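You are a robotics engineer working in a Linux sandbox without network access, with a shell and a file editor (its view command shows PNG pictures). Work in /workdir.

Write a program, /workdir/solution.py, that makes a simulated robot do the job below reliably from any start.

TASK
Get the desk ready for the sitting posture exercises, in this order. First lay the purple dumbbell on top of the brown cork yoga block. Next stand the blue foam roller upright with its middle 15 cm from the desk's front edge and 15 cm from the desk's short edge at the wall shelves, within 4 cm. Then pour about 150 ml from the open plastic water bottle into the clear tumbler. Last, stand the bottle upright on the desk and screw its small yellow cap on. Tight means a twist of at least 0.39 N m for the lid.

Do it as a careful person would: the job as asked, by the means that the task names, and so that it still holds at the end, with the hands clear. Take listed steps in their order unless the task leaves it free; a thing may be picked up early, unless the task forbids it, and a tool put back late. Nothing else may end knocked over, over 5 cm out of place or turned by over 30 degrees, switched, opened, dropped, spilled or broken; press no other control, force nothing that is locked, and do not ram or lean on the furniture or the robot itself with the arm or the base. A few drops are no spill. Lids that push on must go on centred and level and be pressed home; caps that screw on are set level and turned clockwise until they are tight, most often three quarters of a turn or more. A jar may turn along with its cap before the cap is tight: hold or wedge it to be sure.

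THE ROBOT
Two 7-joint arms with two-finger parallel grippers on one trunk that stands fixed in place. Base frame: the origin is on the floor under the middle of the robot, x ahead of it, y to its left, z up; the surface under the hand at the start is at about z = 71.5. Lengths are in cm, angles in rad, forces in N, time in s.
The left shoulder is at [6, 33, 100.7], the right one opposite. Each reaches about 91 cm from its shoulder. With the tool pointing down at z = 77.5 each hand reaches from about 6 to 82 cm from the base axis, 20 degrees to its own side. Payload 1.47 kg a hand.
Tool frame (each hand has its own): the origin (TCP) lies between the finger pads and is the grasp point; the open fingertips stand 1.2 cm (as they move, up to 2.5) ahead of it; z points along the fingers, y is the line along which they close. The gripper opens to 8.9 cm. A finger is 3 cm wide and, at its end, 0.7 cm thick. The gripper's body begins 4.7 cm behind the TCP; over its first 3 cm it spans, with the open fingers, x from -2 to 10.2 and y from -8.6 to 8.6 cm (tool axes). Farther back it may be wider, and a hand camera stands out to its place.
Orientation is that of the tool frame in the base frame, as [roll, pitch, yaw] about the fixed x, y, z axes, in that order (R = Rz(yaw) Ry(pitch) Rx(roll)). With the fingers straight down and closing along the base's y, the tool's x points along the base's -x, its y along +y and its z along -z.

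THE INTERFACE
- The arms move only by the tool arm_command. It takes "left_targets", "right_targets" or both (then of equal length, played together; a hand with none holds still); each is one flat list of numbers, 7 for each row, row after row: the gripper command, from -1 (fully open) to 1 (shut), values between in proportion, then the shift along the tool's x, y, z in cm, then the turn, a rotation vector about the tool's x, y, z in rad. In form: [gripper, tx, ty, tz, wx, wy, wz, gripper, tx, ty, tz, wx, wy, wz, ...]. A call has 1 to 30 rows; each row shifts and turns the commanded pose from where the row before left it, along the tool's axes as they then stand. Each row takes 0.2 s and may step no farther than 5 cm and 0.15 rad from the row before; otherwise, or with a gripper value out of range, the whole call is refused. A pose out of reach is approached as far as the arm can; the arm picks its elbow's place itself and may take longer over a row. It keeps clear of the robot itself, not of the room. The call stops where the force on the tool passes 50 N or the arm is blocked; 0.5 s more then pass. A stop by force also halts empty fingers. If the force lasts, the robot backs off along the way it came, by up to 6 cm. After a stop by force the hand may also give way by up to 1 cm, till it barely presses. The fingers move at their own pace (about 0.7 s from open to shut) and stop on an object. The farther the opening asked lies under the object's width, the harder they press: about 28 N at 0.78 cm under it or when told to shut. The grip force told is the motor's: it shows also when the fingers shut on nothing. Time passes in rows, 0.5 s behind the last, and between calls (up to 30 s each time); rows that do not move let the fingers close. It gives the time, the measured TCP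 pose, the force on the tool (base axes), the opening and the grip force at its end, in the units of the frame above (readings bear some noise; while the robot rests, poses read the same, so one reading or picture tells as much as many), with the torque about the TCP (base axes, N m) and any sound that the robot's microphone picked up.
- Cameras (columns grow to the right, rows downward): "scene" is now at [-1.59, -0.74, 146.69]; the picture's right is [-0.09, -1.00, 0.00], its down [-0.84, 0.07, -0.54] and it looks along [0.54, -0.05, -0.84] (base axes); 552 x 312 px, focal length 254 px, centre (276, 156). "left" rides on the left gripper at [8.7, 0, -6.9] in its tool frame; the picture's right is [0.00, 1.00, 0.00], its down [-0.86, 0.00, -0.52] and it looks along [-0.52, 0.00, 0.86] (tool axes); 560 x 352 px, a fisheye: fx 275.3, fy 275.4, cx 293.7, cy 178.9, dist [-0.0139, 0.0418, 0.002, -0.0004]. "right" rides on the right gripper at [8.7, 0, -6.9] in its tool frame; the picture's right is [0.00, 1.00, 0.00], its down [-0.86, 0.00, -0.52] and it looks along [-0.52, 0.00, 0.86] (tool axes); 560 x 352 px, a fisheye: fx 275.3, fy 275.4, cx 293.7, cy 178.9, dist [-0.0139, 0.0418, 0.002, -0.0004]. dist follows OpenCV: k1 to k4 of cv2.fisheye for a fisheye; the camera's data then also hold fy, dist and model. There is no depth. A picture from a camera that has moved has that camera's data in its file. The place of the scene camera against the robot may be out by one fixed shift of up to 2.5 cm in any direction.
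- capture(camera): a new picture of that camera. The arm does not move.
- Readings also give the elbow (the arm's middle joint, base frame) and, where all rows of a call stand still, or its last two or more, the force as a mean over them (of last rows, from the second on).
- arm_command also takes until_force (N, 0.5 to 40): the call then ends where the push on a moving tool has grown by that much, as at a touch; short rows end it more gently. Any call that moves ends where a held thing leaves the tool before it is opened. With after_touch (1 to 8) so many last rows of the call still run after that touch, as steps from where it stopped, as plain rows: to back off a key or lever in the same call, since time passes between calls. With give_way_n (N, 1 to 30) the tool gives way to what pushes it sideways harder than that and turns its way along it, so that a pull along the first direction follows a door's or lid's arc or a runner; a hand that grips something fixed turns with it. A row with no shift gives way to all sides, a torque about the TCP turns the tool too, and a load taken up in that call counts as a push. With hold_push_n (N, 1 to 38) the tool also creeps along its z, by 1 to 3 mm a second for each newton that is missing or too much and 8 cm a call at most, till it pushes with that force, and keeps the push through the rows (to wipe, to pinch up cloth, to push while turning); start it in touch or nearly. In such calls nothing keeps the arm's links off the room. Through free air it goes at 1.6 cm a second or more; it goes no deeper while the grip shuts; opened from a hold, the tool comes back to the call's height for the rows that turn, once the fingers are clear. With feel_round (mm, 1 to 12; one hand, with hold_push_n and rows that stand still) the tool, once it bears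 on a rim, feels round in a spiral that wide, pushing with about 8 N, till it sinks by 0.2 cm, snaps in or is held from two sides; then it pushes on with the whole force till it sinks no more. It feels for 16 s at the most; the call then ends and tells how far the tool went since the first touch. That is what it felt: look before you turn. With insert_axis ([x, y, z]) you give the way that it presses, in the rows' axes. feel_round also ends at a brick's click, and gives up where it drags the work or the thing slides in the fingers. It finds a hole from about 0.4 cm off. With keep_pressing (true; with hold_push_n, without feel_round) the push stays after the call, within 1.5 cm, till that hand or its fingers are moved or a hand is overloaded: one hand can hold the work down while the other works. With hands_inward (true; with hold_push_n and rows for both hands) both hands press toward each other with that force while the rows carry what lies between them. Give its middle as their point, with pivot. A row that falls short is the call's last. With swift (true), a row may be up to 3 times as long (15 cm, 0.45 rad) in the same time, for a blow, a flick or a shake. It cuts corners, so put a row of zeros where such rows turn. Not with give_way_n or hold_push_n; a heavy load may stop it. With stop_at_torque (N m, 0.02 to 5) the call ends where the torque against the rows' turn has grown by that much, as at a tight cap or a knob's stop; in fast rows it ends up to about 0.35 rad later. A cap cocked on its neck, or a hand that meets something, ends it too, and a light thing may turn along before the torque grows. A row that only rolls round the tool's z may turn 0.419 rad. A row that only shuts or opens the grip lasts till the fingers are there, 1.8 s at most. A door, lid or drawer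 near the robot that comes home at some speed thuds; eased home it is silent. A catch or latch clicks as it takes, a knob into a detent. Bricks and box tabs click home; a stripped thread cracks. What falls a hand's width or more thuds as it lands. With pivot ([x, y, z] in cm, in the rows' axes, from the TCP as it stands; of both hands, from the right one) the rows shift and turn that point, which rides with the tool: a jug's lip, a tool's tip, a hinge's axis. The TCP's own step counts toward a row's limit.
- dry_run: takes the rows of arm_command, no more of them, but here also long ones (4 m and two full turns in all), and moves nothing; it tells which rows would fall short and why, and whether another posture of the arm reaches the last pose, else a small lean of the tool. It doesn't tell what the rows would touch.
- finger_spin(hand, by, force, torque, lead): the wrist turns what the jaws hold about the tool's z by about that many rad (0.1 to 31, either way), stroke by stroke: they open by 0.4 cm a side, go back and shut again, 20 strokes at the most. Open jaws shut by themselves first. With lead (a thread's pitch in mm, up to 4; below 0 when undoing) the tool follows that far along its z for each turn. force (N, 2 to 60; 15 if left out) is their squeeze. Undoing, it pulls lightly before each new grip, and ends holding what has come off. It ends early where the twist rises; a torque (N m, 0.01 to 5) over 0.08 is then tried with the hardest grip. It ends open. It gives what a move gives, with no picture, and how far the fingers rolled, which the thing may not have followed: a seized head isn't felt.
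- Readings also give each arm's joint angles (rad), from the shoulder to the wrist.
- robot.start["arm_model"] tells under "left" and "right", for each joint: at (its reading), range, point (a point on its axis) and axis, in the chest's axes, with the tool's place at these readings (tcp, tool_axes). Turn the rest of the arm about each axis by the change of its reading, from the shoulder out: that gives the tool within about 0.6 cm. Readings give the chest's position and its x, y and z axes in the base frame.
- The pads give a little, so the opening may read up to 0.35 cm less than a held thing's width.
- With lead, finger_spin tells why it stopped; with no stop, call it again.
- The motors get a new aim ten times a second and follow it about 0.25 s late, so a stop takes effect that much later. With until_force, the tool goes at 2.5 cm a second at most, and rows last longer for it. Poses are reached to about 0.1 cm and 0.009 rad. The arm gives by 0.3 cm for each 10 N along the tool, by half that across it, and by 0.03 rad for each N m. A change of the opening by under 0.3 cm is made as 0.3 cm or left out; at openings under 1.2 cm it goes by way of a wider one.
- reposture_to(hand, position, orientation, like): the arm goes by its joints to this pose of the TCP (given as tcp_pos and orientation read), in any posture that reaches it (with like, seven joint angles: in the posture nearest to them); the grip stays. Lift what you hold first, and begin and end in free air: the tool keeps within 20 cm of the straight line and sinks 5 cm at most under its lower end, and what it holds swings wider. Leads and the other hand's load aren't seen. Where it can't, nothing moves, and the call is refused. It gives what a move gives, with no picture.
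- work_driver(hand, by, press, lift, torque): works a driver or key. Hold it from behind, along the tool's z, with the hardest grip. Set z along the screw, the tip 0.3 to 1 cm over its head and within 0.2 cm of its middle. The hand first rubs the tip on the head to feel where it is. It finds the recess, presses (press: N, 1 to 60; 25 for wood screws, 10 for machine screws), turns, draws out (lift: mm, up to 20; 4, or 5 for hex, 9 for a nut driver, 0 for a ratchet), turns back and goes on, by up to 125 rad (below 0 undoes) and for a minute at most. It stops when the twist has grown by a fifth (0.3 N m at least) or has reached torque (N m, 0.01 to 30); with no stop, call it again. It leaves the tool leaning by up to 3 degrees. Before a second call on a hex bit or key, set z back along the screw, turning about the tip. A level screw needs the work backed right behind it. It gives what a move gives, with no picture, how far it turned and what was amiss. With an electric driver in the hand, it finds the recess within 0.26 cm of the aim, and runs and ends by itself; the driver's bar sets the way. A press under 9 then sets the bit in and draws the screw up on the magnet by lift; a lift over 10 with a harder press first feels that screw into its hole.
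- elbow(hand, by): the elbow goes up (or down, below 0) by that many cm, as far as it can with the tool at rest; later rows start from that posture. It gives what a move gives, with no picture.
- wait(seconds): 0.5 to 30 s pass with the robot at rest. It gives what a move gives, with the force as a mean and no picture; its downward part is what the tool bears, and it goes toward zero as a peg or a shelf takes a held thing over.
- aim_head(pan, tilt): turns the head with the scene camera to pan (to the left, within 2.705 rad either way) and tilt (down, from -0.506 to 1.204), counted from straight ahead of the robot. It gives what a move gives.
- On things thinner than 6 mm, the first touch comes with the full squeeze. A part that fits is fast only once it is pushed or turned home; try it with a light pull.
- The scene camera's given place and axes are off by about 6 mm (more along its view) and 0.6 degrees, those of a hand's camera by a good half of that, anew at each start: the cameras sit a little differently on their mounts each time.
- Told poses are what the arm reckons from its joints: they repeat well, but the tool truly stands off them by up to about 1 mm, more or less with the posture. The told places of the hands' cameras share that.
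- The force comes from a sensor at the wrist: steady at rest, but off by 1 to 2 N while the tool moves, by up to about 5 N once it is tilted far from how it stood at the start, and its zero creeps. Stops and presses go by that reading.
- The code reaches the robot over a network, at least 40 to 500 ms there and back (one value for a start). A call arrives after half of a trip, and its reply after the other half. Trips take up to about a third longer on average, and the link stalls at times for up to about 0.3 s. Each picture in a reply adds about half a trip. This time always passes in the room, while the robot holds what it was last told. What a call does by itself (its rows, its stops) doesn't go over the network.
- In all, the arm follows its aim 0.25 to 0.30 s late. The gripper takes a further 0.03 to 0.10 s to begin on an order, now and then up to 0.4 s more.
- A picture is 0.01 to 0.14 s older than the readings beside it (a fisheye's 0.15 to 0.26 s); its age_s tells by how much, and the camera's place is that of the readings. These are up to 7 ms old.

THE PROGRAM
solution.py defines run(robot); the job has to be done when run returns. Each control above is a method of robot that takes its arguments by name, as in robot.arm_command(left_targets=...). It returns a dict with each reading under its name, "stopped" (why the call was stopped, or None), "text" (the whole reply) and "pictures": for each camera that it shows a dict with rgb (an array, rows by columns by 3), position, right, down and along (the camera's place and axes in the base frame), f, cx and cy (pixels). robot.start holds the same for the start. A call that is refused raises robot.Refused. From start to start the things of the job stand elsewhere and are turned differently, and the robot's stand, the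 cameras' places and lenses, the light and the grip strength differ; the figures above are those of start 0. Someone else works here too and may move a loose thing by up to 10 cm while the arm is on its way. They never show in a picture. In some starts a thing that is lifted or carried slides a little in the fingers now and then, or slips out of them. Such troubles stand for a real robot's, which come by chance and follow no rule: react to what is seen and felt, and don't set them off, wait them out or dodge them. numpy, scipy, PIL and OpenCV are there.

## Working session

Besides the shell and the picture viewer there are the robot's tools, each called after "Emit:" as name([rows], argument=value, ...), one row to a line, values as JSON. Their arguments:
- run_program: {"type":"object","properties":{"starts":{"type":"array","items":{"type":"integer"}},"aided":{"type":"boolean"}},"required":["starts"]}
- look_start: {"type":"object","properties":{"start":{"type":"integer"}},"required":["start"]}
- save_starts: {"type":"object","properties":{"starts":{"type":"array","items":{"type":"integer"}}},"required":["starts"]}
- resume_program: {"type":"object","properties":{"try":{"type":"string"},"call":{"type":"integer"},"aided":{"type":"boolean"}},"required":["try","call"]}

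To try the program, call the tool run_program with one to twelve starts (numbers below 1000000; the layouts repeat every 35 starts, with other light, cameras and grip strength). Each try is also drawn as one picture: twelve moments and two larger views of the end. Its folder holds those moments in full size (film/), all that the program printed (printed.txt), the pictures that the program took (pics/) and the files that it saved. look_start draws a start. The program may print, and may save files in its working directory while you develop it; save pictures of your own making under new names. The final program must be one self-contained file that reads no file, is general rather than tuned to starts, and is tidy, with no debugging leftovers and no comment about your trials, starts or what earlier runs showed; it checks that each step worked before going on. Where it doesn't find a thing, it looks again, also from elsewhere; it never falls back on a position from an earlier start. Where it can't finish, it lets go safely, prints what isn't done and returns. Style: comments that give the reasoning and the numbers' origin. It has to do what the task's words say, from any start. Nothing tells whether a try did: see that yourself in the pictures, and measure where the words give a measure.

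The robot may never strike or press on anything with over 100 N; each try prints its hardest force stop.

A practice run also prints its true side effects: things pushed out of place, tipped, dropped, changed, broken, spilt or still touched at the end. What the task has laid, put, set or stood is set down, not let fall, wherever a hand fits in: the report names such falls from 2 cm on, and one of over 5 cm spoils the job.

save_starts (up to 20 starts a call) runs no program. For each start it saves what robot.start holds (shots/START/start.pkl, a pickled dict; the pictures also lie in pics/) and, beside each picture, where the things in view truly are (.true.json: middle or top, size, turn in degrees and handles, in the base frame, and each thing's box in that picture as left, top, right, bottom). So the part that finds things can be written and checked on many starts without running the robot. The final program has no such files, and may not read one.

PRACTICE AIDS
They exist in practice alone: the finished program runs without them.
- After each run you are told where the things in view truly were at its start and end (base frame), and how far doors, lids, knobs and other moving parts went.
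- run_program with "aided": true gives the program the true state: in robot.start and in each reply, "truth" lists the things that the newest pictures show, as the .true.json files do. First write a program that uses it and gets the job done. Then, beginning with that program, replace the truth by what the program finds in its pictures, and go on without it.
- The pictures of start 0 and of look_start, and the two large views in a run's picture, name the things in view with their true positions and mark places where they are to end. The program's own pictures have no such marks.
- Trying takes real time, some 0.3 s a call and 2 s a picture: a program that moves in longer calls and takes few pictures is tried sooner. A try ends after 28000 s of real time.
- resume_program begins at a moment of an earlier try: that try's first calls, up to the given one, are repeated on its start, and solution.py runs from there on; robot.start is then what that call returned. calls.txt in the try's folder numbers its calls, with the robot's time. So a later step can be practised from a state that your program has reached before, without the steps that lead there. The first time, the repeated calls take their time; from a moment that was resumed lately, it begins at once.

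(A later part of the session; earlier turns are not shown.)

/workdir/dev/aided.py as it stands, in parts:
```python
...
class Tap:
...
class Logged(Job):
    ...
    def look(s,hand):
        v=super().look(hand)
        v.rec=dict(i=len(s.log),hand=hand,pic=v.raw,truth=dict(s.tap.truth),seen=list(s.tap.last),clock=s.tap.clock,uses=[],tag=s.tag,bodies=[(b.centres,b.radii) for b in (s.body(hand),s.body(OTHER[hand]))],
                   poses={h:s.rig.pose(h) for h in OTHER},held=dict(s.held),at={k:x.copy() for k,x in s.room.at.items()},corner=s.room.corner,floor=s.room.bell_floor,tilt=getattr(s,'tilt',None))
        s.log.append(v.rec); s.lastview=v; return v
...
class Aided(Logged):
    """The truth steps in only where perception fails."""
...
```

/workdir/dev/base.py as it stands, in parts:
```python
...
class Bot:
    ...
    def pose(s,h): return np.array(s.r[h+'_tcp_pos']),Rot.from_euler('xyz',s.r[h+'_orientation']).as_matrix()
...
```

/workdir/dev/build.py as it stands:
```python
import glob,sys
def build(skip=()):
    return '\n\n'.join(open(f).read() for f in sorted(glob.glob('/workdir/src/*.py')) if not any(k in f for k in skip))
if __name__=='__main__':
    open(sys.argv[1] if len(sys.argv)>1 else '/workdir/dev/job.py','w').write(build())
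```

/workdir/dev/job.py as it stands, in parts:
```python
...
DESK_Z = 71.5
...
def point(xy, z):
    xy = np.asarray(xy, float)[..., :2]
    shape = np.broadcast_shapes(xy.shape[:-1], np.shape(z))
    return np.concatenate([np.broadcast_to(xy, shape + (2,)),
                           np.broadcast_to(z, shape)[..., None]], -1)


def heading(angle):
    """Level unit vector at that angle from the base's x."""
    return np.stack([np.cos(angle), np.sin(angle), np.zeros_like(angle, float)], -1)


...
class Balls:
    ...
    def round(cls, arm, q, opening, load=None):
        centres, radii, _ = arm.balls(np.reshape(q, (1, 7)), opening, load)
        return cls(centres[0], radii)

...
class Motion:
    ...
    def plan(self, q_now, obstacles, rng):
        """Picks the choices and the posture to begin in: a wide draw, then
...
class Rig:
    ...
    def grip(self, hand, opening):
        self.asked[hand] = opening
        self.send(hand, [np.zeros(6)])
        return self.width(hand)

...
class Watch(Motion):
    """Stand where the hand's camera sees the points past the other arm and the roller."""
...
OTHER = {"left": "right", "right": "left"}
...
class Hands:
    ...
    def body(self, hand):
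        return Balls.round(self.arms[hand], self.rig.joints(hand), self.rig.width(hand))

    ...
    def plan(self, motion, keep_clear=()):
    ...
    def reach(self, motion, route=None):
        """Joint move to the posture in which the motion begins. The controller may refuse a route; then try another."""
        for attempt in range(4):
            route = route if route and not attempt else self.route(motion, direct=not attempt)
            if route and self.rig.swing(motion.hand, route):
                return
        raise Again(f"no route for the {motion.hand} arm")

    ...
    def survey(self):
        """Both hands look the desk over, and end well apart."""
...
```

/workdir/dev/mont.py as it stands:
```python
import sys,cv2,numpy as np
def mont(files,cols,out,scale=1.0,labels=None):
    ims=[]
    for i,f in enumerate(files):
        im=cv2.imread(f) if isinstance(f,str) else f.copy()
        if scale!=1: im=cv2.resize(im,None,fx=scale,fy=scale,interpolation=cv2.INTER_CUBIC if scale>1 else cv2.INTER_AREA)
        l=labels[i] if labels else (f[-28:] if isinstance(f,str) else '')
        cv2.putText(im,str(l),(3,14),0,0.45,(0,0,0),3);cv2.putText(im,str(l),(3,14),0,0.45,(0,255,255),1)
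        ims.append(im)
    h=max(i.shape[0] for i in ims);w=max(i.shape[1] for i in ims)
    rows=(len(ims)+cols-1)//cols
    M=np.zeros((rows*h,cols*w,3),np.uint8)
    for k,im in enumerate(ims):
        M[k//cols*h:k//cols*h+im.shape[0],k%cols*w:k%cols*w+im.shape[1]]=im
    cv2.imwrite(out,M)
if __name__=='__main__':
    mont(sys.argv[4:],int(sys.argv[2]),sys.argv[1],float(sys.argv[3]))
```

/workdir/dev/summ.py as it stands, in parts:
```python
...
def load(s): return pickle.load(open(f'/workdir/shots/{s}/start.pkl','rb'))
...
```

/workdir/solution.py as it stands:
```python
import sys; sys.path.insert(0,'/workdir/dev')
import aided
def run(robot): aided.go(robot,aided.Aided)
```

```bash
cd /workdir; cat runs/018_start7/say.txt | cut -c1-220; echo; cat runs/018_start31/say.txt | cut -c1-220; ls runs/018_start0 runs/018_start0/film; cat runs/018_start0/printed.txt; sed -n 1,60p runs/018_start0/calls.txt | cut -c1-200
```

```text
[10] == lay_dumbbell
[31] prepared LayDumbbell left cost 4.6 gap 2.1 [ -0.92   0.18  -0.15  -0.88  -0.01   7.61 -16.9    3.01]
[42] took dumbbell width 2.88 unloaded -0.11
   [44] arm_command stopped in row 6 (left hand): the held thing left the tool; the commanded pose is now the 
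PRINT lay_dumbbell: stopped in row 6 (left hand): the held thing left the tool; the commanded pose is now the measured one; trying again
[92] prepared LayDumbbell left cost 6.1 gap 1.0 [ -0.21   0.21  -0.05   1.08   0.15   8.29 -14.97   0.  ]
[92] adapt LayDumbbell None [ -0.09   0.23  -0.08   0.78   0.12   4.25 -15.3    0.  ]
[96] adapt LayDumbbell near [ -0.09   0.23  -0.08   0.82   0.02   5.08 -15.58   0.  ]
[104] took dumbbell width 2.88 unloaded 0.24
[107] weight 10.01 width 2.88
[112] weight 9.76 width 2.88
[117] weight 10.32 width 2.88
   [121] arm_command stopped in row 16 (left hand): the force on the tool changed by as much as was asked; the 
[121] lowered to 0.35
[128] == stand_roller
[138] prepared StandRoller left cost 1.0 gap 2.5 [ 0.18 -0.4  -0.07 -0.68  0.16 -0.02  0.01]
[150] took roller width 1.75 unloaded -0.06
[152] weight 6.07 width 1.75
[155] weight 6.28 width 1.75
[157] weight 6.07 width 1.75
[160] weight 6.14 width 1.73
[163] weight 6.18 width 1.73
[166] weight 5.89 width 1.73
   [168] arm_command stopped in row 11 (left hand): the force on the tool changed by as much as was asked; the 
[168] lowered to 0.62
[174] == pour
[200] prepared Pour left cost 3.3 gap 2.0 [-1.56  0.47  0.52  1.4  -5.12  2.32]
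[216] took bottle width 6.08 unloaded 0.11 label 5.95 0.27
[220] weight 4.36 width 6.08
[248] WEIGHED 0 -4.164 0.08
[256] tilt 69.5 ml 0 flow 0.0 level [2.82 0.01] # 45
[257] tilt 70.6 ml 0 flow 0.0 level [2.74 0.01] # 46
[258] tilt 71.7 ml 0 flow 0.0 level [2.98 0.01] # 47
[260] tilt 72.9 ml 0 flow 0.0 level [2.22 0.01] # 48
[261] tilt 74.0 ml 0 flow 0.0 level [2.5  0.01] # 49
[262] tilt 75.2 ml 0 flow 0.0 level [3.3 0. ] # 50
[263] tilt 76.3 ml 0 flow 0.0 level [4.86 0.  ] # 51
[264] tilt 77.5 ml 0 flow 0.0 level [3.98 0.  ] # 52
[265] tilt 78.6 ml 0 flow 0.0 level [2.26 0.01] # 53
[266] tilt 79.8 ml 0 flow 0.0 level [2.94 0.  ] # 54
[267] tilt 80.9 ml 0 flow 0.0 level [1.18 0.01] # 55
[268] tilt 82.1 ml 0 flow 0.0 level [1.7  0.02] # 56
[270] tilt 83.2 ml 45 flow 23.6 level [2.54 0.06] # 57
[272] tilt 83.2 ml 59 flow 12.4 level [2.94 0.06] # 58
[273] tilt 84.4 ml 67 flow 6.9 level [3.18 0.07] # 59
[274] tilt 85.5 ml 78 flow 10.2 level [3.5  0.07] # 60
[275] tilt 86.6 ml 99 flow 16.4 level [4.1  0.06] # 61
[276] tilt 86.6 ml 114 flow 13.2 level [4.5  0.07] # 62
[277] tilt 86.6 ml 126 flow 10.7 level [4.82 0.07] # 63
[279] tilt 86.6 ml 136 flow 5.5 level [5.1  0.07] # 64
[280] tilt 86.6 ml 140 flow 4.1 level [5.22 0.06] # 65
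[282] tilt 86.6 ml 142 flow 1.2 level [5.26 0.07] # 66
[283] tilt 87.1 ml 143 flow 1.4 level [5.3  0.06] # 67
[284] tilt 87.6 ml 151 flow 7.5 level [5.5  0.07] # 68
[287] tilt 87.6 ml 153 flow None level [5.54 0.06] # 69
[313] WEIGHED 153 -2.474 0.15
[313] adapt StandBottle None [12.31  4.68  0.33 -2.86  6.13]
   [325] arm_command stopped in row 14 (left hand): the force on the tool changed by as much as was asked; the 
[325] lowered to 0.17
[331] == screw_cap_on
[343] prepared HoldBottle left cost 2.4 gap 1.7 [-1.11  0.44]
[359] took bottle width 6.05 unloaded -0.16 label 6.05 0.3
[374] took cap width 3.12 unloaded -0.55
   [383] arm_command stopped in row 7 (right hand): the force on the tool changed by as much as was asked; the 
[383] lowered to -0.04
[383] seat lip z 0.61
[385] seat above z 1.22 cap-bottle [-0.  -0.1  0. ] z 94.1 in hand [-0.36  0.03  1.88] tilts 1 0
   [388] arm_command stopped in row 8 (right hand): the force on the tool changed by as much as was asked; the 
[388] lowered to 0.02
[388] seat lowered z -0.02 cap-bottle [0. 0. 0.] z 92.8 in hand [-0.37  0.06  1.94] tilts 0 0
   [414] finger_spin the twist at the wrist rose to the torque asked for
PRINT screw 4.294 True the twist at the wrist rose to the torque asked for
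PRINT The job is done.

[9] == lay_dumbbell
[31] prepared LayDumbbell left cost 7.5 gap 0.8 [-0.06  0.16 -0.24  0.37 -0.   18.51 -4.55  2.88]
[32] adapt LayDumbbell None [-0.08  0.19 -0.24 -0.1   0.05 17.21 -5.67  0.69]
[35] adapt LayDumbbell near [-0.08  0.19 -0.24 -0.12  0.04 13.9  -6.33  0.  ]
[43] took dumbbell width 2.89 unloaded 0.77
[46] weight 10.19 width 2.89
[50] weight 10.0 width 2.89
[54] weight 10.09 width 2.89
[54] NOT FOUND block [7, 8]
   [57] arm_command stopped in row 13 (left hand): the force on the tool changed by as much as was asked; the 
[57] lowered to 1.07
[63] NOT FOUND block [9, 10]
[63] == stand_roller
[76] prepared StandRoller left cost 1.2 gap 2.5 [ 0.14  0.18  0.08 -1.19 -0.03 -0.03 -0.02]
[86] took roller width 2.08 unloaded 0.14
[89] weight 6.32 width 2.08
[91] weight 6.09 width 2.08
[94] weight 6.16 width 2.08
[97] weight 6.15 width 2.08
[99] weight 5.96 width 2.08
   [101] arm_command stopped in row 4 (left hand): the force on the tool changed by as much as was asked; the c
[101] lowered to 2.12
[107] == pour
[137] prepared Pour left cost 4.7 gap 1.4 [-1.41  0.47  0.45  1.52  1.77  1.46]
[152] took bottle width 6.08 unloaded -0.44 label 6.55 0.36
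[155] weight 3.69 width 6.08
[191] WEIGHED 0 -3.739 0.10
[199] tilt 77.6 ml 0 flow 0.0 level [1.42 0.  ] # 47
[200] tilt 78.7 ml 0 flow 0.0 level [1.18 0.  ] # 48
[201] tilt 79.8 ml 0 flow 0.0 level [0.98 0.  ] # 49
[202] tilt 81.0 ml 0 flow 0.0 level [1.34 0.  ] # 50
[203] tilt 82.1 ml 0 flow 0.0 level [1.1 0. ] # 51
[204] tilt 83.3 ml 0 flow 0.0 level [1.22 0.  ] # 52
[205] tilt 84.4 ml 0 flow 0.0 level [0.9  0.01] # 53
[206] tilt 85.6 ml 0 flow 0.0 level [1.3  0.02] # 54
[207] tilt 86.7 ml 16 flow 15.6 level [1.66 0.05] # 55
[208] tilt 87.9 ml 42 flow 29.6 level [2.46 0.07] # 56
[209] tilt 87.9 ml 60 flow 17.7 level [2.98 0.07] # 57
[210] tilt 87.9 ml 70 flow 10.8 level [3.26 0.07] # 58
[211] tilt 89.0 ml 77 flow 7.0 level [3.46 0.07] # 59
[212] tilt 90.2 ml 97 flow 19.9 level [4.02 0.07] # 60
[213] tilt 90.2 ml 111 flow 16.0 level [4.42 0.07] # 61
[214] tilt 90.2 ml 121 flow 10.2 level [4.7  0.08] # 62
[214] tilt 90.2 ml 132 flow 11.5 level [4.98 0.07] # 63
[216] tilt 90.2 ml 132 flow 0.0 level [4.98 0.07] # 64
[216] tilt 90.7 ml 140 flow 9.9 level [5.22 0.07] # 65
[220] tilt 90.7 ml 140 flow None level [5.22 0.07] # 66
[244] WEIGHED 140 -2.077 0.10
[244] adapt StandBottle None [16.36 28.66  0.56  0.49  0.31]
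   [258] arm_command stopped in row 14 (left hand): the force on the tool changed by as much as was asked; the 
[258] lowered to 0.0
[264] == screw_cap_on
[275] prepared HoldBottle left cost 2.0 gap 2.0 [-1.07  0.47]
[290] took bottle width 6.01 unloaded -0.39 label 6.55 0.31
[305] took cap width 3.16 unloaded 0.33
   [314] arm_command stopped in row 8 (right hand): the force on the tool changed by as much as was asked; the 
[314] lowered to 0.01
[314] seat lip z 0.66
[316] seat above z 1.25 cap-bottle [ 0.07  0.07 -0.  ] z 94.0 in hand [-0.19  0.01  2.01] tilts 0 0
   [318] arm_command stopped in row 8 (right hand): the force on the tool changed by as much as was asked; the 
[318] lowered to 0.01
[318] seat lowered z 0.02 cap-bottle [0. 0. 0.] z 92.8 in hand [-0.17  0.05  1.98] tilts 0 0
   [352] finger_spin the twist at the wrist rose to the torque asked for
PRINT screw 4.573 True the twist at the wrist rose to the torque asked for
PRINT The job is done.
runs/018_start0:
calls.txt
film
film.png
log.pkl
pics
printed.txt
say.txt
solution.py

runs/018_start0/film:
00_0s.png
01_28s.png
02_51s.png
03_75s.png
04_95s.png
05_119s.png
06_151s.png
07_191s.png
08_224s.png
09_263s.png
10_324s.png
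11_390s.png
lay_dumbbell: stopped in row 6 (left hand): the held thing left the tool; the commanded pose is now the measured one; trying again
screw 4.416 True the twist at the wrist rose to the torque asked for
The job is done.
1 2.3 s arm_command
2 2.4 s capture
3 4.9 s arm_command
4 5.0 s capture
5 7.1 s arm_command
6 7.2 s capture
7 9.6 s arm_command
8 9.7 s capture
9 20.8 s reposture_to
10 22.1 s reposture_to
11 23.8 s reposture_to
12 25.7 s reposture_to
13 27.5 s reposture_to
14 29.5 s arm_command
15 29.6 s capture
16 31.6 s arm_command
17 31.7 s capture
18 32.8 s arm_command
19 35.8 s arm_command
20 35.9 s capture
21 37.2 s wait
22 38.4 s arm_command
23 40.0 s arm_command
24 41.3 s arm_command
25 43.7 s arm_command
26 43.8 s capture
27 46.1 s arm_command
28 51.3 s arm_command
29 51.4 s capture
30 53.9 s arm_command
31 54.0 s capture
32 55.9 s arm_command
33 56.2 s capture
34 58.8 s arm_command
35 58.9 s capture
36 69.8 s reposture_to
37 71.3 s reposture_to
38 73.3 s reposture_to
39 75.1 s reposture_to
40 75.9 s arm_command
41 76.0 s capture
42 78.0 s arm_command
43 78.1 s capture
44 79.2 s arm_command
45 82.2 s arm_command
46 82.3 s capture
47 83.7 s wait
48 84.8 s arm_command
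49 86.6 s arm_command
50 87.7 s wait
51 90.9 s arm_command
52 92.0 s wait
53 95.0 s arm_command
54 96.1 s wait
55 96.2 s capture
56 96.3 s capture
57 99.9 s arm_command
58 101.1 s arm_command
59 103.6 s arm_command
60 103.7 s capture
```

```bash
cd /workdir; cat > dev/t11.py <<'E'
import pickle,sys,numpy as np
for r in sys.argv[1:]:
    log=pickle.load(open(f'runs/{r}/log.pkl','rb'))
    last=None
    for rec in log:
        t=rec['truth'].get('dumbbell')
        if t and t!=last: print(r,rec['i'],round(rec['clock']),{k:v for k,v in t.items() if k not in('box','name','boxes')}); last=t
        if rec['clock']>130: break
E
python3 dev/t11.py 018_start0 018_start7 018_start31 | cut -c1-260
```

```text
018_start0 0 2 {'centre': [37.0, 3.0, 74.1], 'size': [16.8, 5.8, 5.2], 'yaw': 0.0, 'tilt': 0, 'foot_top_z': [71.5, 76.7], 'handles': [[37.0, 3.0, 74.1]]}
018_start0 7 44 {'centre': [36.8, -4.3, 74.1], 'size': [16.8, 5.8, 5.2], 'yaw': -1.0, 'tilt': 120, 'foot_top_z': [70.3, 77.9], 'handles': [[36.8, -4.3, 74.1]]}
018_start0 15 96 {'centre': [57.6, 35.6, 84.5], 'size': [16.8, 5.8, 5.2], 'yaw': 115.0, 'tilt': 118, 'foot_top_z': [80.7, 88.3], 'handles': [[57.6, 35.6, 84.5]]}
018_start0 17 104 {'centre': [57.7, 35.6, 81.6], 'size': [16.8, 5.8, 5.2], 'yaw': 115.0, 'tilt': 120, 'foot_top_z': [77.8, 85.4], 'handles': [[57.7, 35.6, 81.6]]}
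018_start7 0 2 {'centre': [42.0, 3.0, 74.1], 'size': [16.8, 5.8, 5.2], 'yaw': 0.0, 'tilt': 0, 'foot_top_z': [71.5, 76.7], 'handles': [[42.0, 3.0, 74.1]]}
018_start7 7 47 {'centre': [41.2, 4.3, 74.1], 'size': [16.8, 5.8, 5.2], 'yaw': 0.0, 'tilt': 60, 'foot_top_z': [70.3, 77.9], 'handles': [[41.2, 4.3, 74.1]]}
018_start7 15 117 {'centre': [74.4, 32.5, 84.6], 'size': [16.8, 5.8, 5.2], 'yaw': -8.0, 'tilt': 61, 'foot_top_z': [80.8, 88.5], 'handles': [[74.4, 32.5, 84.6]]}
018_start7 17 125 {'centre': [74.4, 32.5, 81.6], 'size': [16.8, 5.8, 5.2], 'yaw': -8.0, 'tilt': 60, 'foot_top_z': [77.8, 85.4], 'handles': [[74.4, 32.5, 81.6]]}
018_start31 0 1 {'centre': [42.0, 3.0, 74.1], 'size': [16.8, 5.8, 5.2], 'yaw': 0.0, 'tilt': 0, 'foot_top_z': [71.5, 76.7], 'handles': [[42.0, 3.0, 74.1]]}
018_start31 7 54 {'centre': [65.0, 35.3, 84.5], 'size': [16.8, 5.8, 5.2], 'yaw': 40.0, 'tilt': 4, 'foot_top_z': [81.3, 87.7], 'handles': [[65.0, 35.3, 84.5]]}
018_start31 9 61 {'centre': [65.1, 35.4, 81.6], 'size': [16.8, 5.8, 5.2], 'yaw': 40.0, 'tilt': 0, 'foot_top_z': [79.0, 84.2], 'handles': [[65.1, 35.4, 81.6]]}
```

```bash
cd /workdir; python3 dev/logs.py 018_start0 4,5,6,7 1.0; cat dev/logs.py
```

```text
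import sys,pickle,glob; sys.path.insert(0,'/workdir/dev')
from job import *; from mont import mont
np.set_printoptions(precision=2,suppress=True,linewidth=170)
NAMES={'dumbbell':'dumbbell','block':'yoga block','roller':'foam roller','bottle':'water bottle','tumbler':'tumbler','cap':'lid'}
def log(run): return pickle.load(open(f'/workdir/runs/{run}/log.pkl','rb'))
def runs(pat='*'): return sorted(f.split('/')[-2] for f in glob.glob(f'/workdir/runs/{pat}/log.pkl'))
def view(rec):
    v=View(rec['pic'],[Balls(*b) for b in rec['bodies']]); v.rec=rec; v.rgb=rec['pic']['rgb']; return v
def true(rec,name):
    t=rec['truth'].get(NAMES[name]); return None if t is None else np.array([*t['centre'][:2],np.radians(t['yaw']) if name in('dumbbell','block') else 0])
if __name__=='__main__':
    L=log(sys.argv[1]); sel=eval(sys.argv[2]) if len(sys.argv)>2 else range(len(L)); sc=float(sys.argv[3]) if len(sys.argv)>3 else 0.6
    sel=[i for i in sel if i<len(L)]
    mont([L[i]['pic']['rgb'][...,::-1].copy() for i in sel],max(1,int(1700/(560*sc))),'/workdir/tmp/a.png',sc,[f"{i} {L[i]['hand'][0]} {','.join(L[i]['uses'])[:25]} t{L[i]['clock']:.0f}" for i in sel])
```

View /workdir/tmp/a.png

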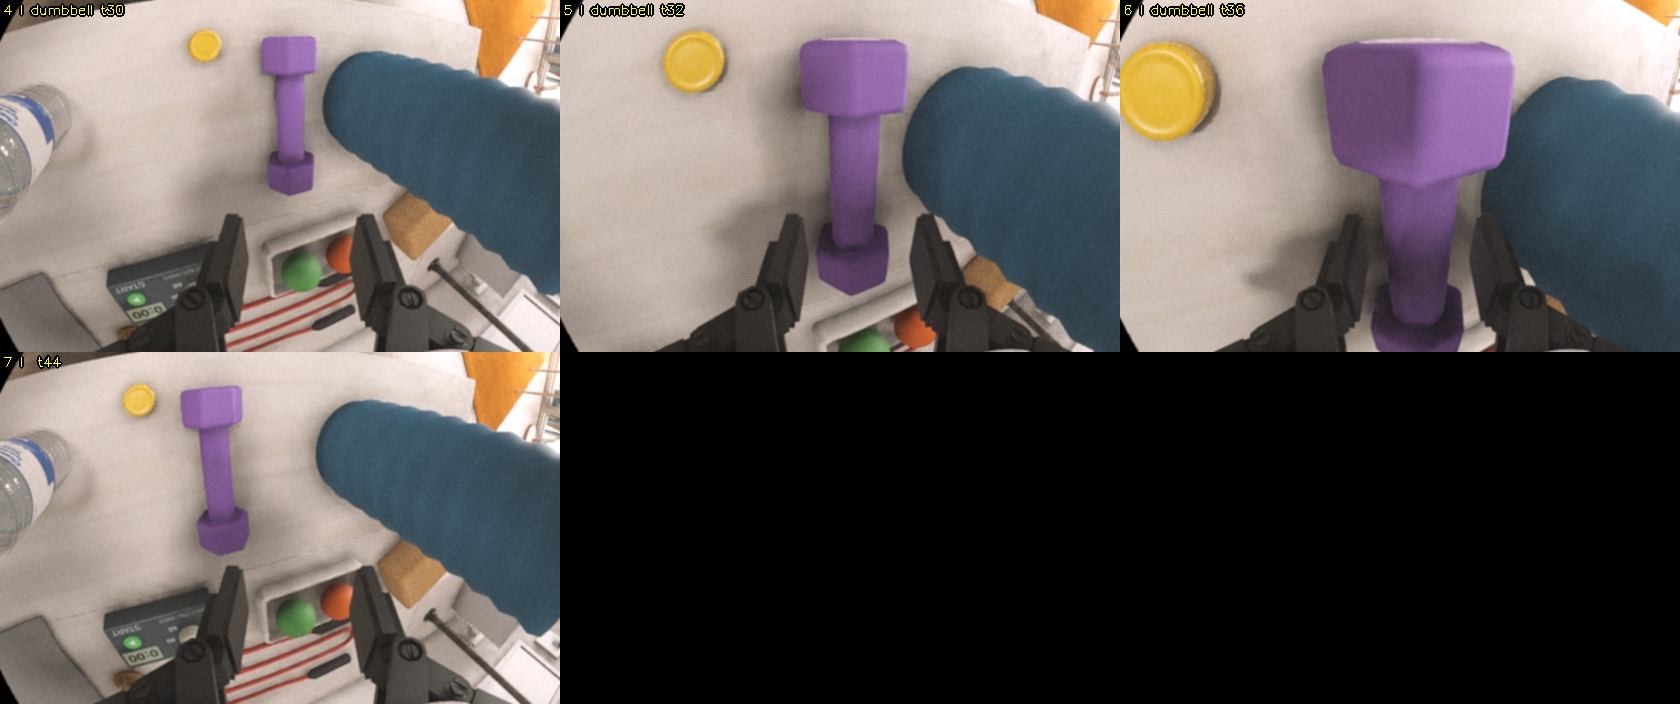

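```bash
cd /workdir; for r in runs/*/; do echo "$r: $(cat $r/say.txt $r/printed.txt 2>/dev/null | grep -i -E 'left the tool|prepared LayDumb|took dumbbell' | cut -c1-110 | sort -u | tr '\n' '|')"; done; sed -n 1,200p runs/018_start7/calls.txt | sed -n 14,32p
```

```text
runs/002_start1/: 
runs/004_start0/: 
runs/005_start0/: 
runs/006_start31/: 
runs/007_start31/: 
runs/008_start16/: 
runs/009_start16/: 
runs/010_start16/: 
runs/011_start16/: 
runs/012_start2/: 
runs/013_start2/: 
runs/014_start0/: 
runs/014_start3/: 
runs/015_start0/: [27] prepared LayDumbbell left cost 4.8 gap 1.7 [ 0.22 -0.47  0.14  2.1   0.05  5.54 -4.38  0.  ]|[70] prepared LayDumbbell left cost 2.6 gap 2.5 [ 0.45 -0.35 -0.03  1.82 -0.04  8.79 -0.03  0.21]|[79] took dumbbell width 2.88 unloaded 0.44|
runs/015_start3/: [28] prepared LayDumbbell left cost 10.5 gap 0.4 [  0.02  -0.34   0.35   0.81   0.02   3.1  -12.14  13.73]|[41] took dumbbell width 2.87 unloaded -0.29|
runs/016_start0/: 
runs/016_start3/: 
runs/017_start0/: [24] prepared LayDumbbell left cost 5.9 gap 1.6 [ -0.32  -0.46   0.     1.87  -0.04  -2.19 -18.57   4.17]|[35] took dumbbell width 2.88 unloaded 0.04|
runs/017_start3/: [29] prepared LayDumbbell left cost 9.6 gap 0.6 [ 0.93 -0.36  0.39  1.1   0.04  4.84 -8.61 11.14]|[42] took dumbbell width 2.9 unloaded -0.06|
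runs/018_start0/:    [40] arm_command stopped in row 6 (left hand): the held thing left the tool; the commanded pose is now the |PRINT lay_dumbbell: stopped in row 6 (left hand): the held thing left the tool; the commanded pose is now the |[28] prepared LayDumbbell left cost 6.2 gap 1.5 [ -0.32  -0.46   0.     1.87  -0.04  -2.19 -18.57   4.17]|[38] took dumbbell width 2.88 unloaded 0.18|[75] prepared LayDumbbell left cost 1.7 gap 2.5 [-0.42 -0.22  0.02  1.24 -0.02 10.11 -0.82  0.  ]|[85] took dumbbell width 2.88 unloaded 0.13|lay_dumbbell: stopped in row 6 (left hand): the held thing left the tool; the commanded pose is now the measur|
runs/018_start31/: [31] prepared LayDumbbell left cost 7.5 gap 0.8 [-0.06  0.16 -0.24  0.37 -0.   18.51 -4.55  2.88]|[43] took dumbbell width 2.89 unloaded 0.77|
runs/018_start7/:    [44] arm_command stopped in row 6 (left hand): the held thing left the tool; the commanded pose is now the |PRINT lay_dumbbell: stopped in row 6 (left hand): the held thing left the tool; the commanded pose is now the |[104] took dumbbell width 2.88 unloaded 0.24|[31] prepared LayDumbbell left cost 4.6 gap 2.1 [ -0.92   0.18  -0.15  -0.88  -0.01   7.61 -16.9    3.01]|[42] took dumbbell width 2.88 unloaded -0.11|[92] prepared LayDumbbell left cost 6.1 gap 1.0 [ -0.21   0.21  -0.05   1.08   0.15   8.29 -14.97   0.  ]|lay_dumbbell: stopped in row 6 (left hand): the held thing left the tool; the commanded pose is now the measur|
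14 29.7 s reposture_to
15 31.3 s reposture_to
16 32.6 s arm_command
17 32.7 s capture
18 34.9 s arm_command
19 35.0 s capture
20 36.1 s arm_command
21 39.2 s arm_command
22 39.4 s capture
23 40.7 s wait
24 42.0 s arm_command
25 43.6 s arm_command
26 44.9 s arm_command
27 47.3 s arm_command
28 47.4 s capture
29 49.6 s arm_command
30 58.3 s arm_command
31 58.4 s capture
32 61.0 s arm_command
```

```bash
cd /workdir; sed -n 14,30p runs/017_start0/calls.txt; head -12 runs/017_start0/say.txt; ls runs/018_start0/pics | head -30; python3 - <<'E'
import pickle
L=pickle.load(open('runs/018_start0/log.pkl','rb'))
print(L[0]['truth'].keys())
E
```

```text
14 25.8 s arm_command
15 25.9 s capture
16 28.0 s arm_command
17 28.1 s capture
18 29.2 s arm_command
19 32.2 s arm_command
20 32.3 s capture
21 33.4 s wait
22 34.6 s arm_command
23 36.5 s arm_command
24 36.5 s capture
25 37.7 s wait
26 44.3 s arm_command
27 44.4 s capture
28 44.5 s capture
29 48.7 s arm_command
30 49.7 s arm_command
[10] saw cap [28.74 -5.    0.  ] [0, 1, 2, 3]
[10] == lay_dumbbell
[24] prepared LayDumbbell left cost 5.9 gap 1.6 [ -0.32  -0.46   0.     1.87  -0.04  -2.19 -18.57   4.17]
[35] took dumbbell width 2.88 unloaded 0.04
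[38] weight 9.73 width 2.88
   [49] arm_command stopped in row 18 (left hand): the force on the tool changed by as much as was asked; the 
[49] lowered to -0.03
[54] == stand_roller
[65] prepared StandRoller left cost 0.9 gap 2.5 [ 0.5  -0.22  0.06  0.09 -0.04  0.    0.05]
[74] took roller width 2.09 unloaded 0.18
[77] weight 6.3 width 2.09
   [84] arm_command stopped in row 13 (left hand): the force on the tool changed by as much as was asked; the 
000_left.json
000_left.png
000_right.json
000_right.png
000_scene.json
000_scene.png
002_right.json
002_right.png
004_right.json
004_right.png
007_left.json
007_left.png
009_left.json
009_left.png
018_left.json
018_left.png
020_left.json
020_left.png
024_left.json
024_left.png
032_left.json
032_left.png
036_right.json
036_right.png
038_right.json
038_right.png
040_left.json
040_left.png
043_left.json
043_left.pngTraceback (most recent call last):
  File "<stdin>", line 2, in <module>
ModuleNotFoundError: No module named 'job'
```

```bash
cd /workdir; cat dev/base.py | head -60; cp solution.py dev/stub_aided.py; ls shots | head -50; ls shots/0
```

```text
import numpy as np, cv2
from scipy.spatial.transform import Rotation as Rot
def rot(v): return Rot.from_rotvec(v).as_matrix()
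def rotvec(R): return Rot.from_matrix(R).as_rotvec()
def unit(v): v=np.asarray(v,float); return v/np.linalg.norm(v)
def frame(z,x):
    z=unit(z); x=np.asarray(x,float); x=unit(x-z*(x@z)); return np.column_stack([x,np.cross(z,x),z])
def down(yaw): return frame([0,0,-1],[np.cos(yaw),np.sin(yaw),0])
class Cam:
    def __init__(s,p):
        s.rgb=p.get('rgb'); s.pos=np.array(p['position'],float)
        s.R=np.array([p['right'],p['down'],p['along']],float)
        s.f=np.array([p['f'],p.get('fy',p['f'])]); s.c=np.array([p['cx'],p['cy']]); s.k=p.get('dist') if p.get('model')=='fisheye' else None
    def px(s,P):
        c=(np.asarray(P,float)-s.pos)@s.R.T
        if s.k is None: return c[...,:2]/np.maximum(c[...,2:],1e-3)*s.f+s.c
        r=np.maximum(np.hypot(c[...,0],c[...,1]),1e-9); t=np.arctan2(r,c[...,2]); t2=t*t; k=s.k
        d=t*(1+t2*(k[0]+t2*(k[1]+t2*(k[2]+t2*k[3]))))
        return c[...,:2]*(d/r)[...,None]*s.f+s.c
    def ray(s,uv):
        m=(np.asarray(uv,float)-s.c)/s.f
        if s.k is None: c=np.concatenate([m,np.ones_like(m[...,:1])],-1)
        else:
            d=np.maximum(np.hypot(m[...,0],m[...,1]),1e-9); t=d.copy(); k=s.k
            for _ in range(8):
                t2=t*t; t=t-(t*(1+t2*(k[0]+t2*(k[1]+t2*(k[2]+t2*k[3]))))-d)/(1+t2*(3*k[0]+t2*(5*k[1]+t2*(7*k[2]+9*t2*k[3]))))
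            c=np.concatenate([m*(np.sin(t)/d)[...,None],np.cos(t)[...,None]],-1)
        w=c@s.R; return w/np.linalg.norm(w,axis=-1,keepdims=True)
    def onz(s,uv,z):
        w=s.ray(uv); return s.pos+w*((z-s.pos[2])/w[...,2:])
class Kin:
    def __init__(s,m,chest):
        s.q0=np.array(m['at']); s.pt=np.array(m['point'])+chest; s.ax=np.array([unit(a) for a in m['axis']])
        s.rng=np.array(m['range']); s.tcp=np.array(m['tcp'])+chest; s.R=np.array(m['tool_axes']).T
    def links(s,q):
        R=np.eye(3); t=np.zeros(3); out=[]
        for i in range(7):
            Ri=rot(s.ax[i]*(q[i]-s.q0[i])); t=t+R@(s.pt[i]-Ri@s.pt[i]); R=R@Ri; out.append((R,t))
        return out
    def fk(s,q):
        R,t=s.links(q)[-1]; return R@s.tcp+t,R@s.R
class Bot:
    def __init__(s,robot):
        s.robot=robot; s.r=robot.start; s.grip={'left':-1,'right':-1}
    def pose(s,h): return np.array(s.r[h+'_tcp_pos']),Rot.from_euler('xyz',s.r[h+'_orientation']).as_matrix()
    def q(s,h): return np.array(s.r[h+'_joint angles'])
    def rows(s,p0,R0,p,R,g,step=4.0,turn=0.12):
        w=rotvec(R0.T@R); n=max(1,int(np.ceil(max(np.linalg.norm(p-p0)/step,np.linalg.norm(w)/turn))))
        return [[g,*((R0@rot(w*i/n)).T@(p-p0)/n),*(w/n)] for i in range(n)]
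    def move(s,h,p,R=None,step=4.0,turn=0.12,**kw):
        p0,R0=s.pose(h); R=R0 if R is None else R
        rows=s.rows(p0,R0,np.array(p,float),R,s.grip[h],step,turn)
        for i in range(0,len(rows),30):
            s.r=s.robot.arm_command(**{h+'_targets':[float(x) for r in rows[i:i+30] for x in r]},**kw)
            if s.r['stopped']: print('stopped',s.r['stopped']); break
        return s.r
    def width(s,h,w,n=1):
        s.grip[h]=float(np.clip(1-2*w/8.9,-1,1)); s.r=s.robot.arm_command(**{h+'_targets':[s.grip[h],0,0,0,0,0,0]*n}); return s.r
    def cam(s,c): return Cam(s.robot.capture(camera=c)['pictures'][c])
0
1
10
11
12
13
15
16
17
18
19
2
20
21
22
23
24
25
26
27
28
29
3
30
31
32
33
35
36
37
4
5
6
7
9
pics
start.pkl
```

```bash
cd /workdir; cat > solution.py <<'E'
import sys; sys.path.insert(0,'/workdir/dev')
from base import *
def run(robot):
    b=Bot(robot); b.grip['left']=1
    def tell(tag):
        r=robot.capture(camera='left'); t=[x for x in r['truth'] if x['name']=='dumbbell'][0]
        p,R=b.pose('left'); print(tag,np.round((np.array(t['centre'])-p)@R,2),t['tilt'],b.r['left_grasp_force'],b.r['left_gripper_width'])
    tell('start')
    for amp in (4,8,12):
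        p,R=b.pose('left'); up=R.T@[0,0,amp]
        rows=[]
        for k in range(4): rows+=[1,*up,0,0,0, 1,*(-up),0,0,0]
        b.r=robot.arm_command(left_targets=[float(x) for x in rows],swift=True); print(b.r['stopped'])
        tell(amp)
E
```

```text
(no output)
```

Emit:
resume_program(try="017_start0", call=23, aided=true)

```text
start 0: the program ran to its end; ended at 44 s after 7 calls; force stops 0; side effects: dumbbell is still touched; picture: runs/019_start0/film.png
truly, at the start (base frame, cm): dumbbell middle [37.0, 3.0, 74.1], turned 0.0 degrees; yoga block middle [58.4, 35.2, 75.2], turned -59.0 degrees; foam roller middle [37.0, 15.0, 86.5], turned -90.0 degrees; desk top [66.5, -30.0, 71.5], turned -90.0 degrees; water bottle middle [32.2, -21.8, 82.1], turned -127.0 degrees; tumbler middle [39.4, -41.1, 76.1], turned -98.0 degrees; start key middle [55.7, -19.5, 75.1], slid to -0.0 (shut 0.0, open 0.2); timer dial middle [57.4, -11.6, 75.9], turned to 0.0 degrees (shut 0.0, open 270.0); stretch timer middle [57.0, -15.0, 73.3], turned -90.0 degrees; hourglass middle [68.5, -25.5, 77.7], turned -90.0 degrees
truly, at the end (base frame, cm): dumbbell middle [37.5, -2.2, 86.1], turned 0.0 degrees; yoga block middle [58.4, 35.2, 75.2], turned -59.0 degrees; foam roller middle [37.0, 15.0, 86.5], turned -90.0 degrees; desk top [66.5, -30.0, 71.5], turned -90.0 degrees; water bottle middle [32.2, -21.8, 82.1], turned -127.0 degrees; tumbler middle [39.4, -41.1, 76.1], turned -98.0 degrees; lid middle [29.0, -5.0, 72.1], turned -90.0 degrees; stretch timer middle [57.0, -15.0, 73.3], turned -90.0 degrees; massage ball middle [61.0, 4.0, 75.2], turned -90.0 degrees; start key middle [55.7, -19.5, 75.1], slid to -0.0 (shut 0.0, open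 0.2); ball tray middle [61.0, 8.0, 73.0], turned -90.0 degrees; massage ball middle [61.0, 12.0, 75.2], turned -90.0 degrees; hourglass middle [68.5, -25.5, 77.7], turned -90.0 degrees; resistance tube middle [78.8, 0.7, 72.1]; water jug middle [98.0, -15.0, 82.0], turned -80.0 degrees; resistance tube grip middle [69.8, 14.6, 72.8], turned -90.0 degrees
truly, parts that move: start key slides from 0 (shut) to 2 (open) mm: -0 at the start, -0 to -0 on the way, -0 at the end; timer dial turns from 0 (shut) to 270 (open) degrees: 0 at the start, 0 to 0 on the way, 0 at the end
start [0.08 0.02 1.45] 2 27.7 2.88
None
4 [0.37 0.13 1.85] 2 28.3 2.88
None
8 [0.34 0.14 2.14] 2 28.0 2.88
None
12 [-0.85  0.25 -1.89] 3 27.8 2.88
```

```bash
cd /workdir; python3 dev/build.py; cat > solution.py <<'E'
import sys; sys.path.insert(0,'/workdir/dev')
import aided; from job import *
def run(robot):
    j=aided.Aided(aided.Tap(robot)); j.survey()
    at=j.room.at['dumbbell']
    for s in (-1,1):
      for slope,dist in (((0.5,0.7),(14,20)),((0.8,1.0),(14,22))):
        end=point(at,DESK_Z+2.6)+s*8.4*heading(at[2])
        for hand in ('left','right'):
            w=Watch(j.arms[hand],j.room,end[None],j.body(OTHER[hand]),slope,dist)
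            b=at[2]+(np.pi if s<0 else 0); w.low[0],w.high[0]=b-0.4,b+0.4; w.least_gap=0.3
            try: j.reach(j.plan(w,[j.body(OTHER[hand])]))
            except Again as e: print(s,hand,e); continue
            v=j.look(hand); cv2.imwrite(f'end{s}_{slope[0]}.png',v.raw['rgb'][...,::-1]); print(s,hand,w.choice); break
E
```

```text
(no output)
```

Emit:
run_program(starts=[0], aided=true)

```text
start 0: the program ran to its end; ended at 32 s after 22 calls; force stops 0; side effects: none; picture: runs/020_start0/film.png
truly, at the start (base frame, cm): dumbbell middle [37.0, 3.0, 74.1], turned 0.0 degrees; yoga block middle [58.4, 35.2, 75.2], turned -59.0 degrees; foam roller middle [37.0, 15.0, 86.5], turned -90.0 degrees; desk top [66.5, -30.0, 71.5], turned -90.0 degrees; water bottle middle [32.2, -21.8, 82.1], turned -127.0 degrees; tumbler middle [39.4, -41.1, 76.1], turned -98.0 degrees; start key middle [55.7, -19.5, 75.1], slid to -0.0 (shut 0.0, open 0.2); timer dial middle [57.4, -11.6, 75.9], turned to 0.0 degrees (shut 0.0, open 270.0); stretch timer middle [57.0, -15.0, 73.3], turned -90.0 degrees; hourglass middle [68.5, -25.5, 77.7], turned -90.0 degrees
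truly, at the end (base frame, cm): dumbbell middle [37.0, 3.0, 74.1], turned 0.0 degrees; yoga block middle [58.4, 35.2, 75.2], turned -59.0 degrees; foam roller middle [37.0, 15.0, 86.5], turned -90.0 degrees; desk top [66.5, -30.0, 71.5], turned -90.0 degrees; water bottle middle [32.2, -21.8, 82.1], turned -127.0 degrees; tumbler middle [39.4, -41.1, 76.1], turned -98.0 degrees; lid middle [29.0, -5.0, 72.1], turned -90.0 degrees; timer dial middle [57.4, -11.6, 75.9], turned to 0.0 degrees (shut 0.0, open 270.0); massage ball middle [61.0, 4.0, 75.2], turned -90.0 degrees; stretch timer middle [57.0, -15.0, 73.3], turned -90.0 degrees; start key middle [55.7, -19.5, 75.1], slid to -0.0 (shut 0.0, open 0.2); ball tray middle [61.0, 8.0, 73.0], turned -90.0 degrees; massage ball middle [61.0, 12.0, 75.2], turned -90.0 degrees; resistance tube grip middle [69.8, 14.6, 72.8], turned -90.0 degrees
truly, parts that move: start key slides from 0 (shut) to 2 (open) mm: -0 at the start, -0 to -0 on the way, -0 at the end; timer dial turns from 0 (shut) to 270 (open) degrees: 0 at the start, 0 to 0 on the way, 0 at the end
-1 left [ 5.92  0.68 15.57 -2.8 ]
-1 left [ 5.9   0.83 15.68  2.89]
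1 left [ 3.43  0.54 14.63 -2.61]
1 left [ 3.53  0.83 14.56 -2.41]
```

```bash
cd /workdir; python3 - <<'E'
import sys; sys.path.insert(0,'dev')
from mont import mont; import cv2,glob
fs=sorted(glob.glob('runs/020_start0/end*.png')); mont([cv2.imread(f) for f in fs],2,'tmp/a.png',1.4,[f[-12:] for f in fs])
E
```

```text
(no output)
```

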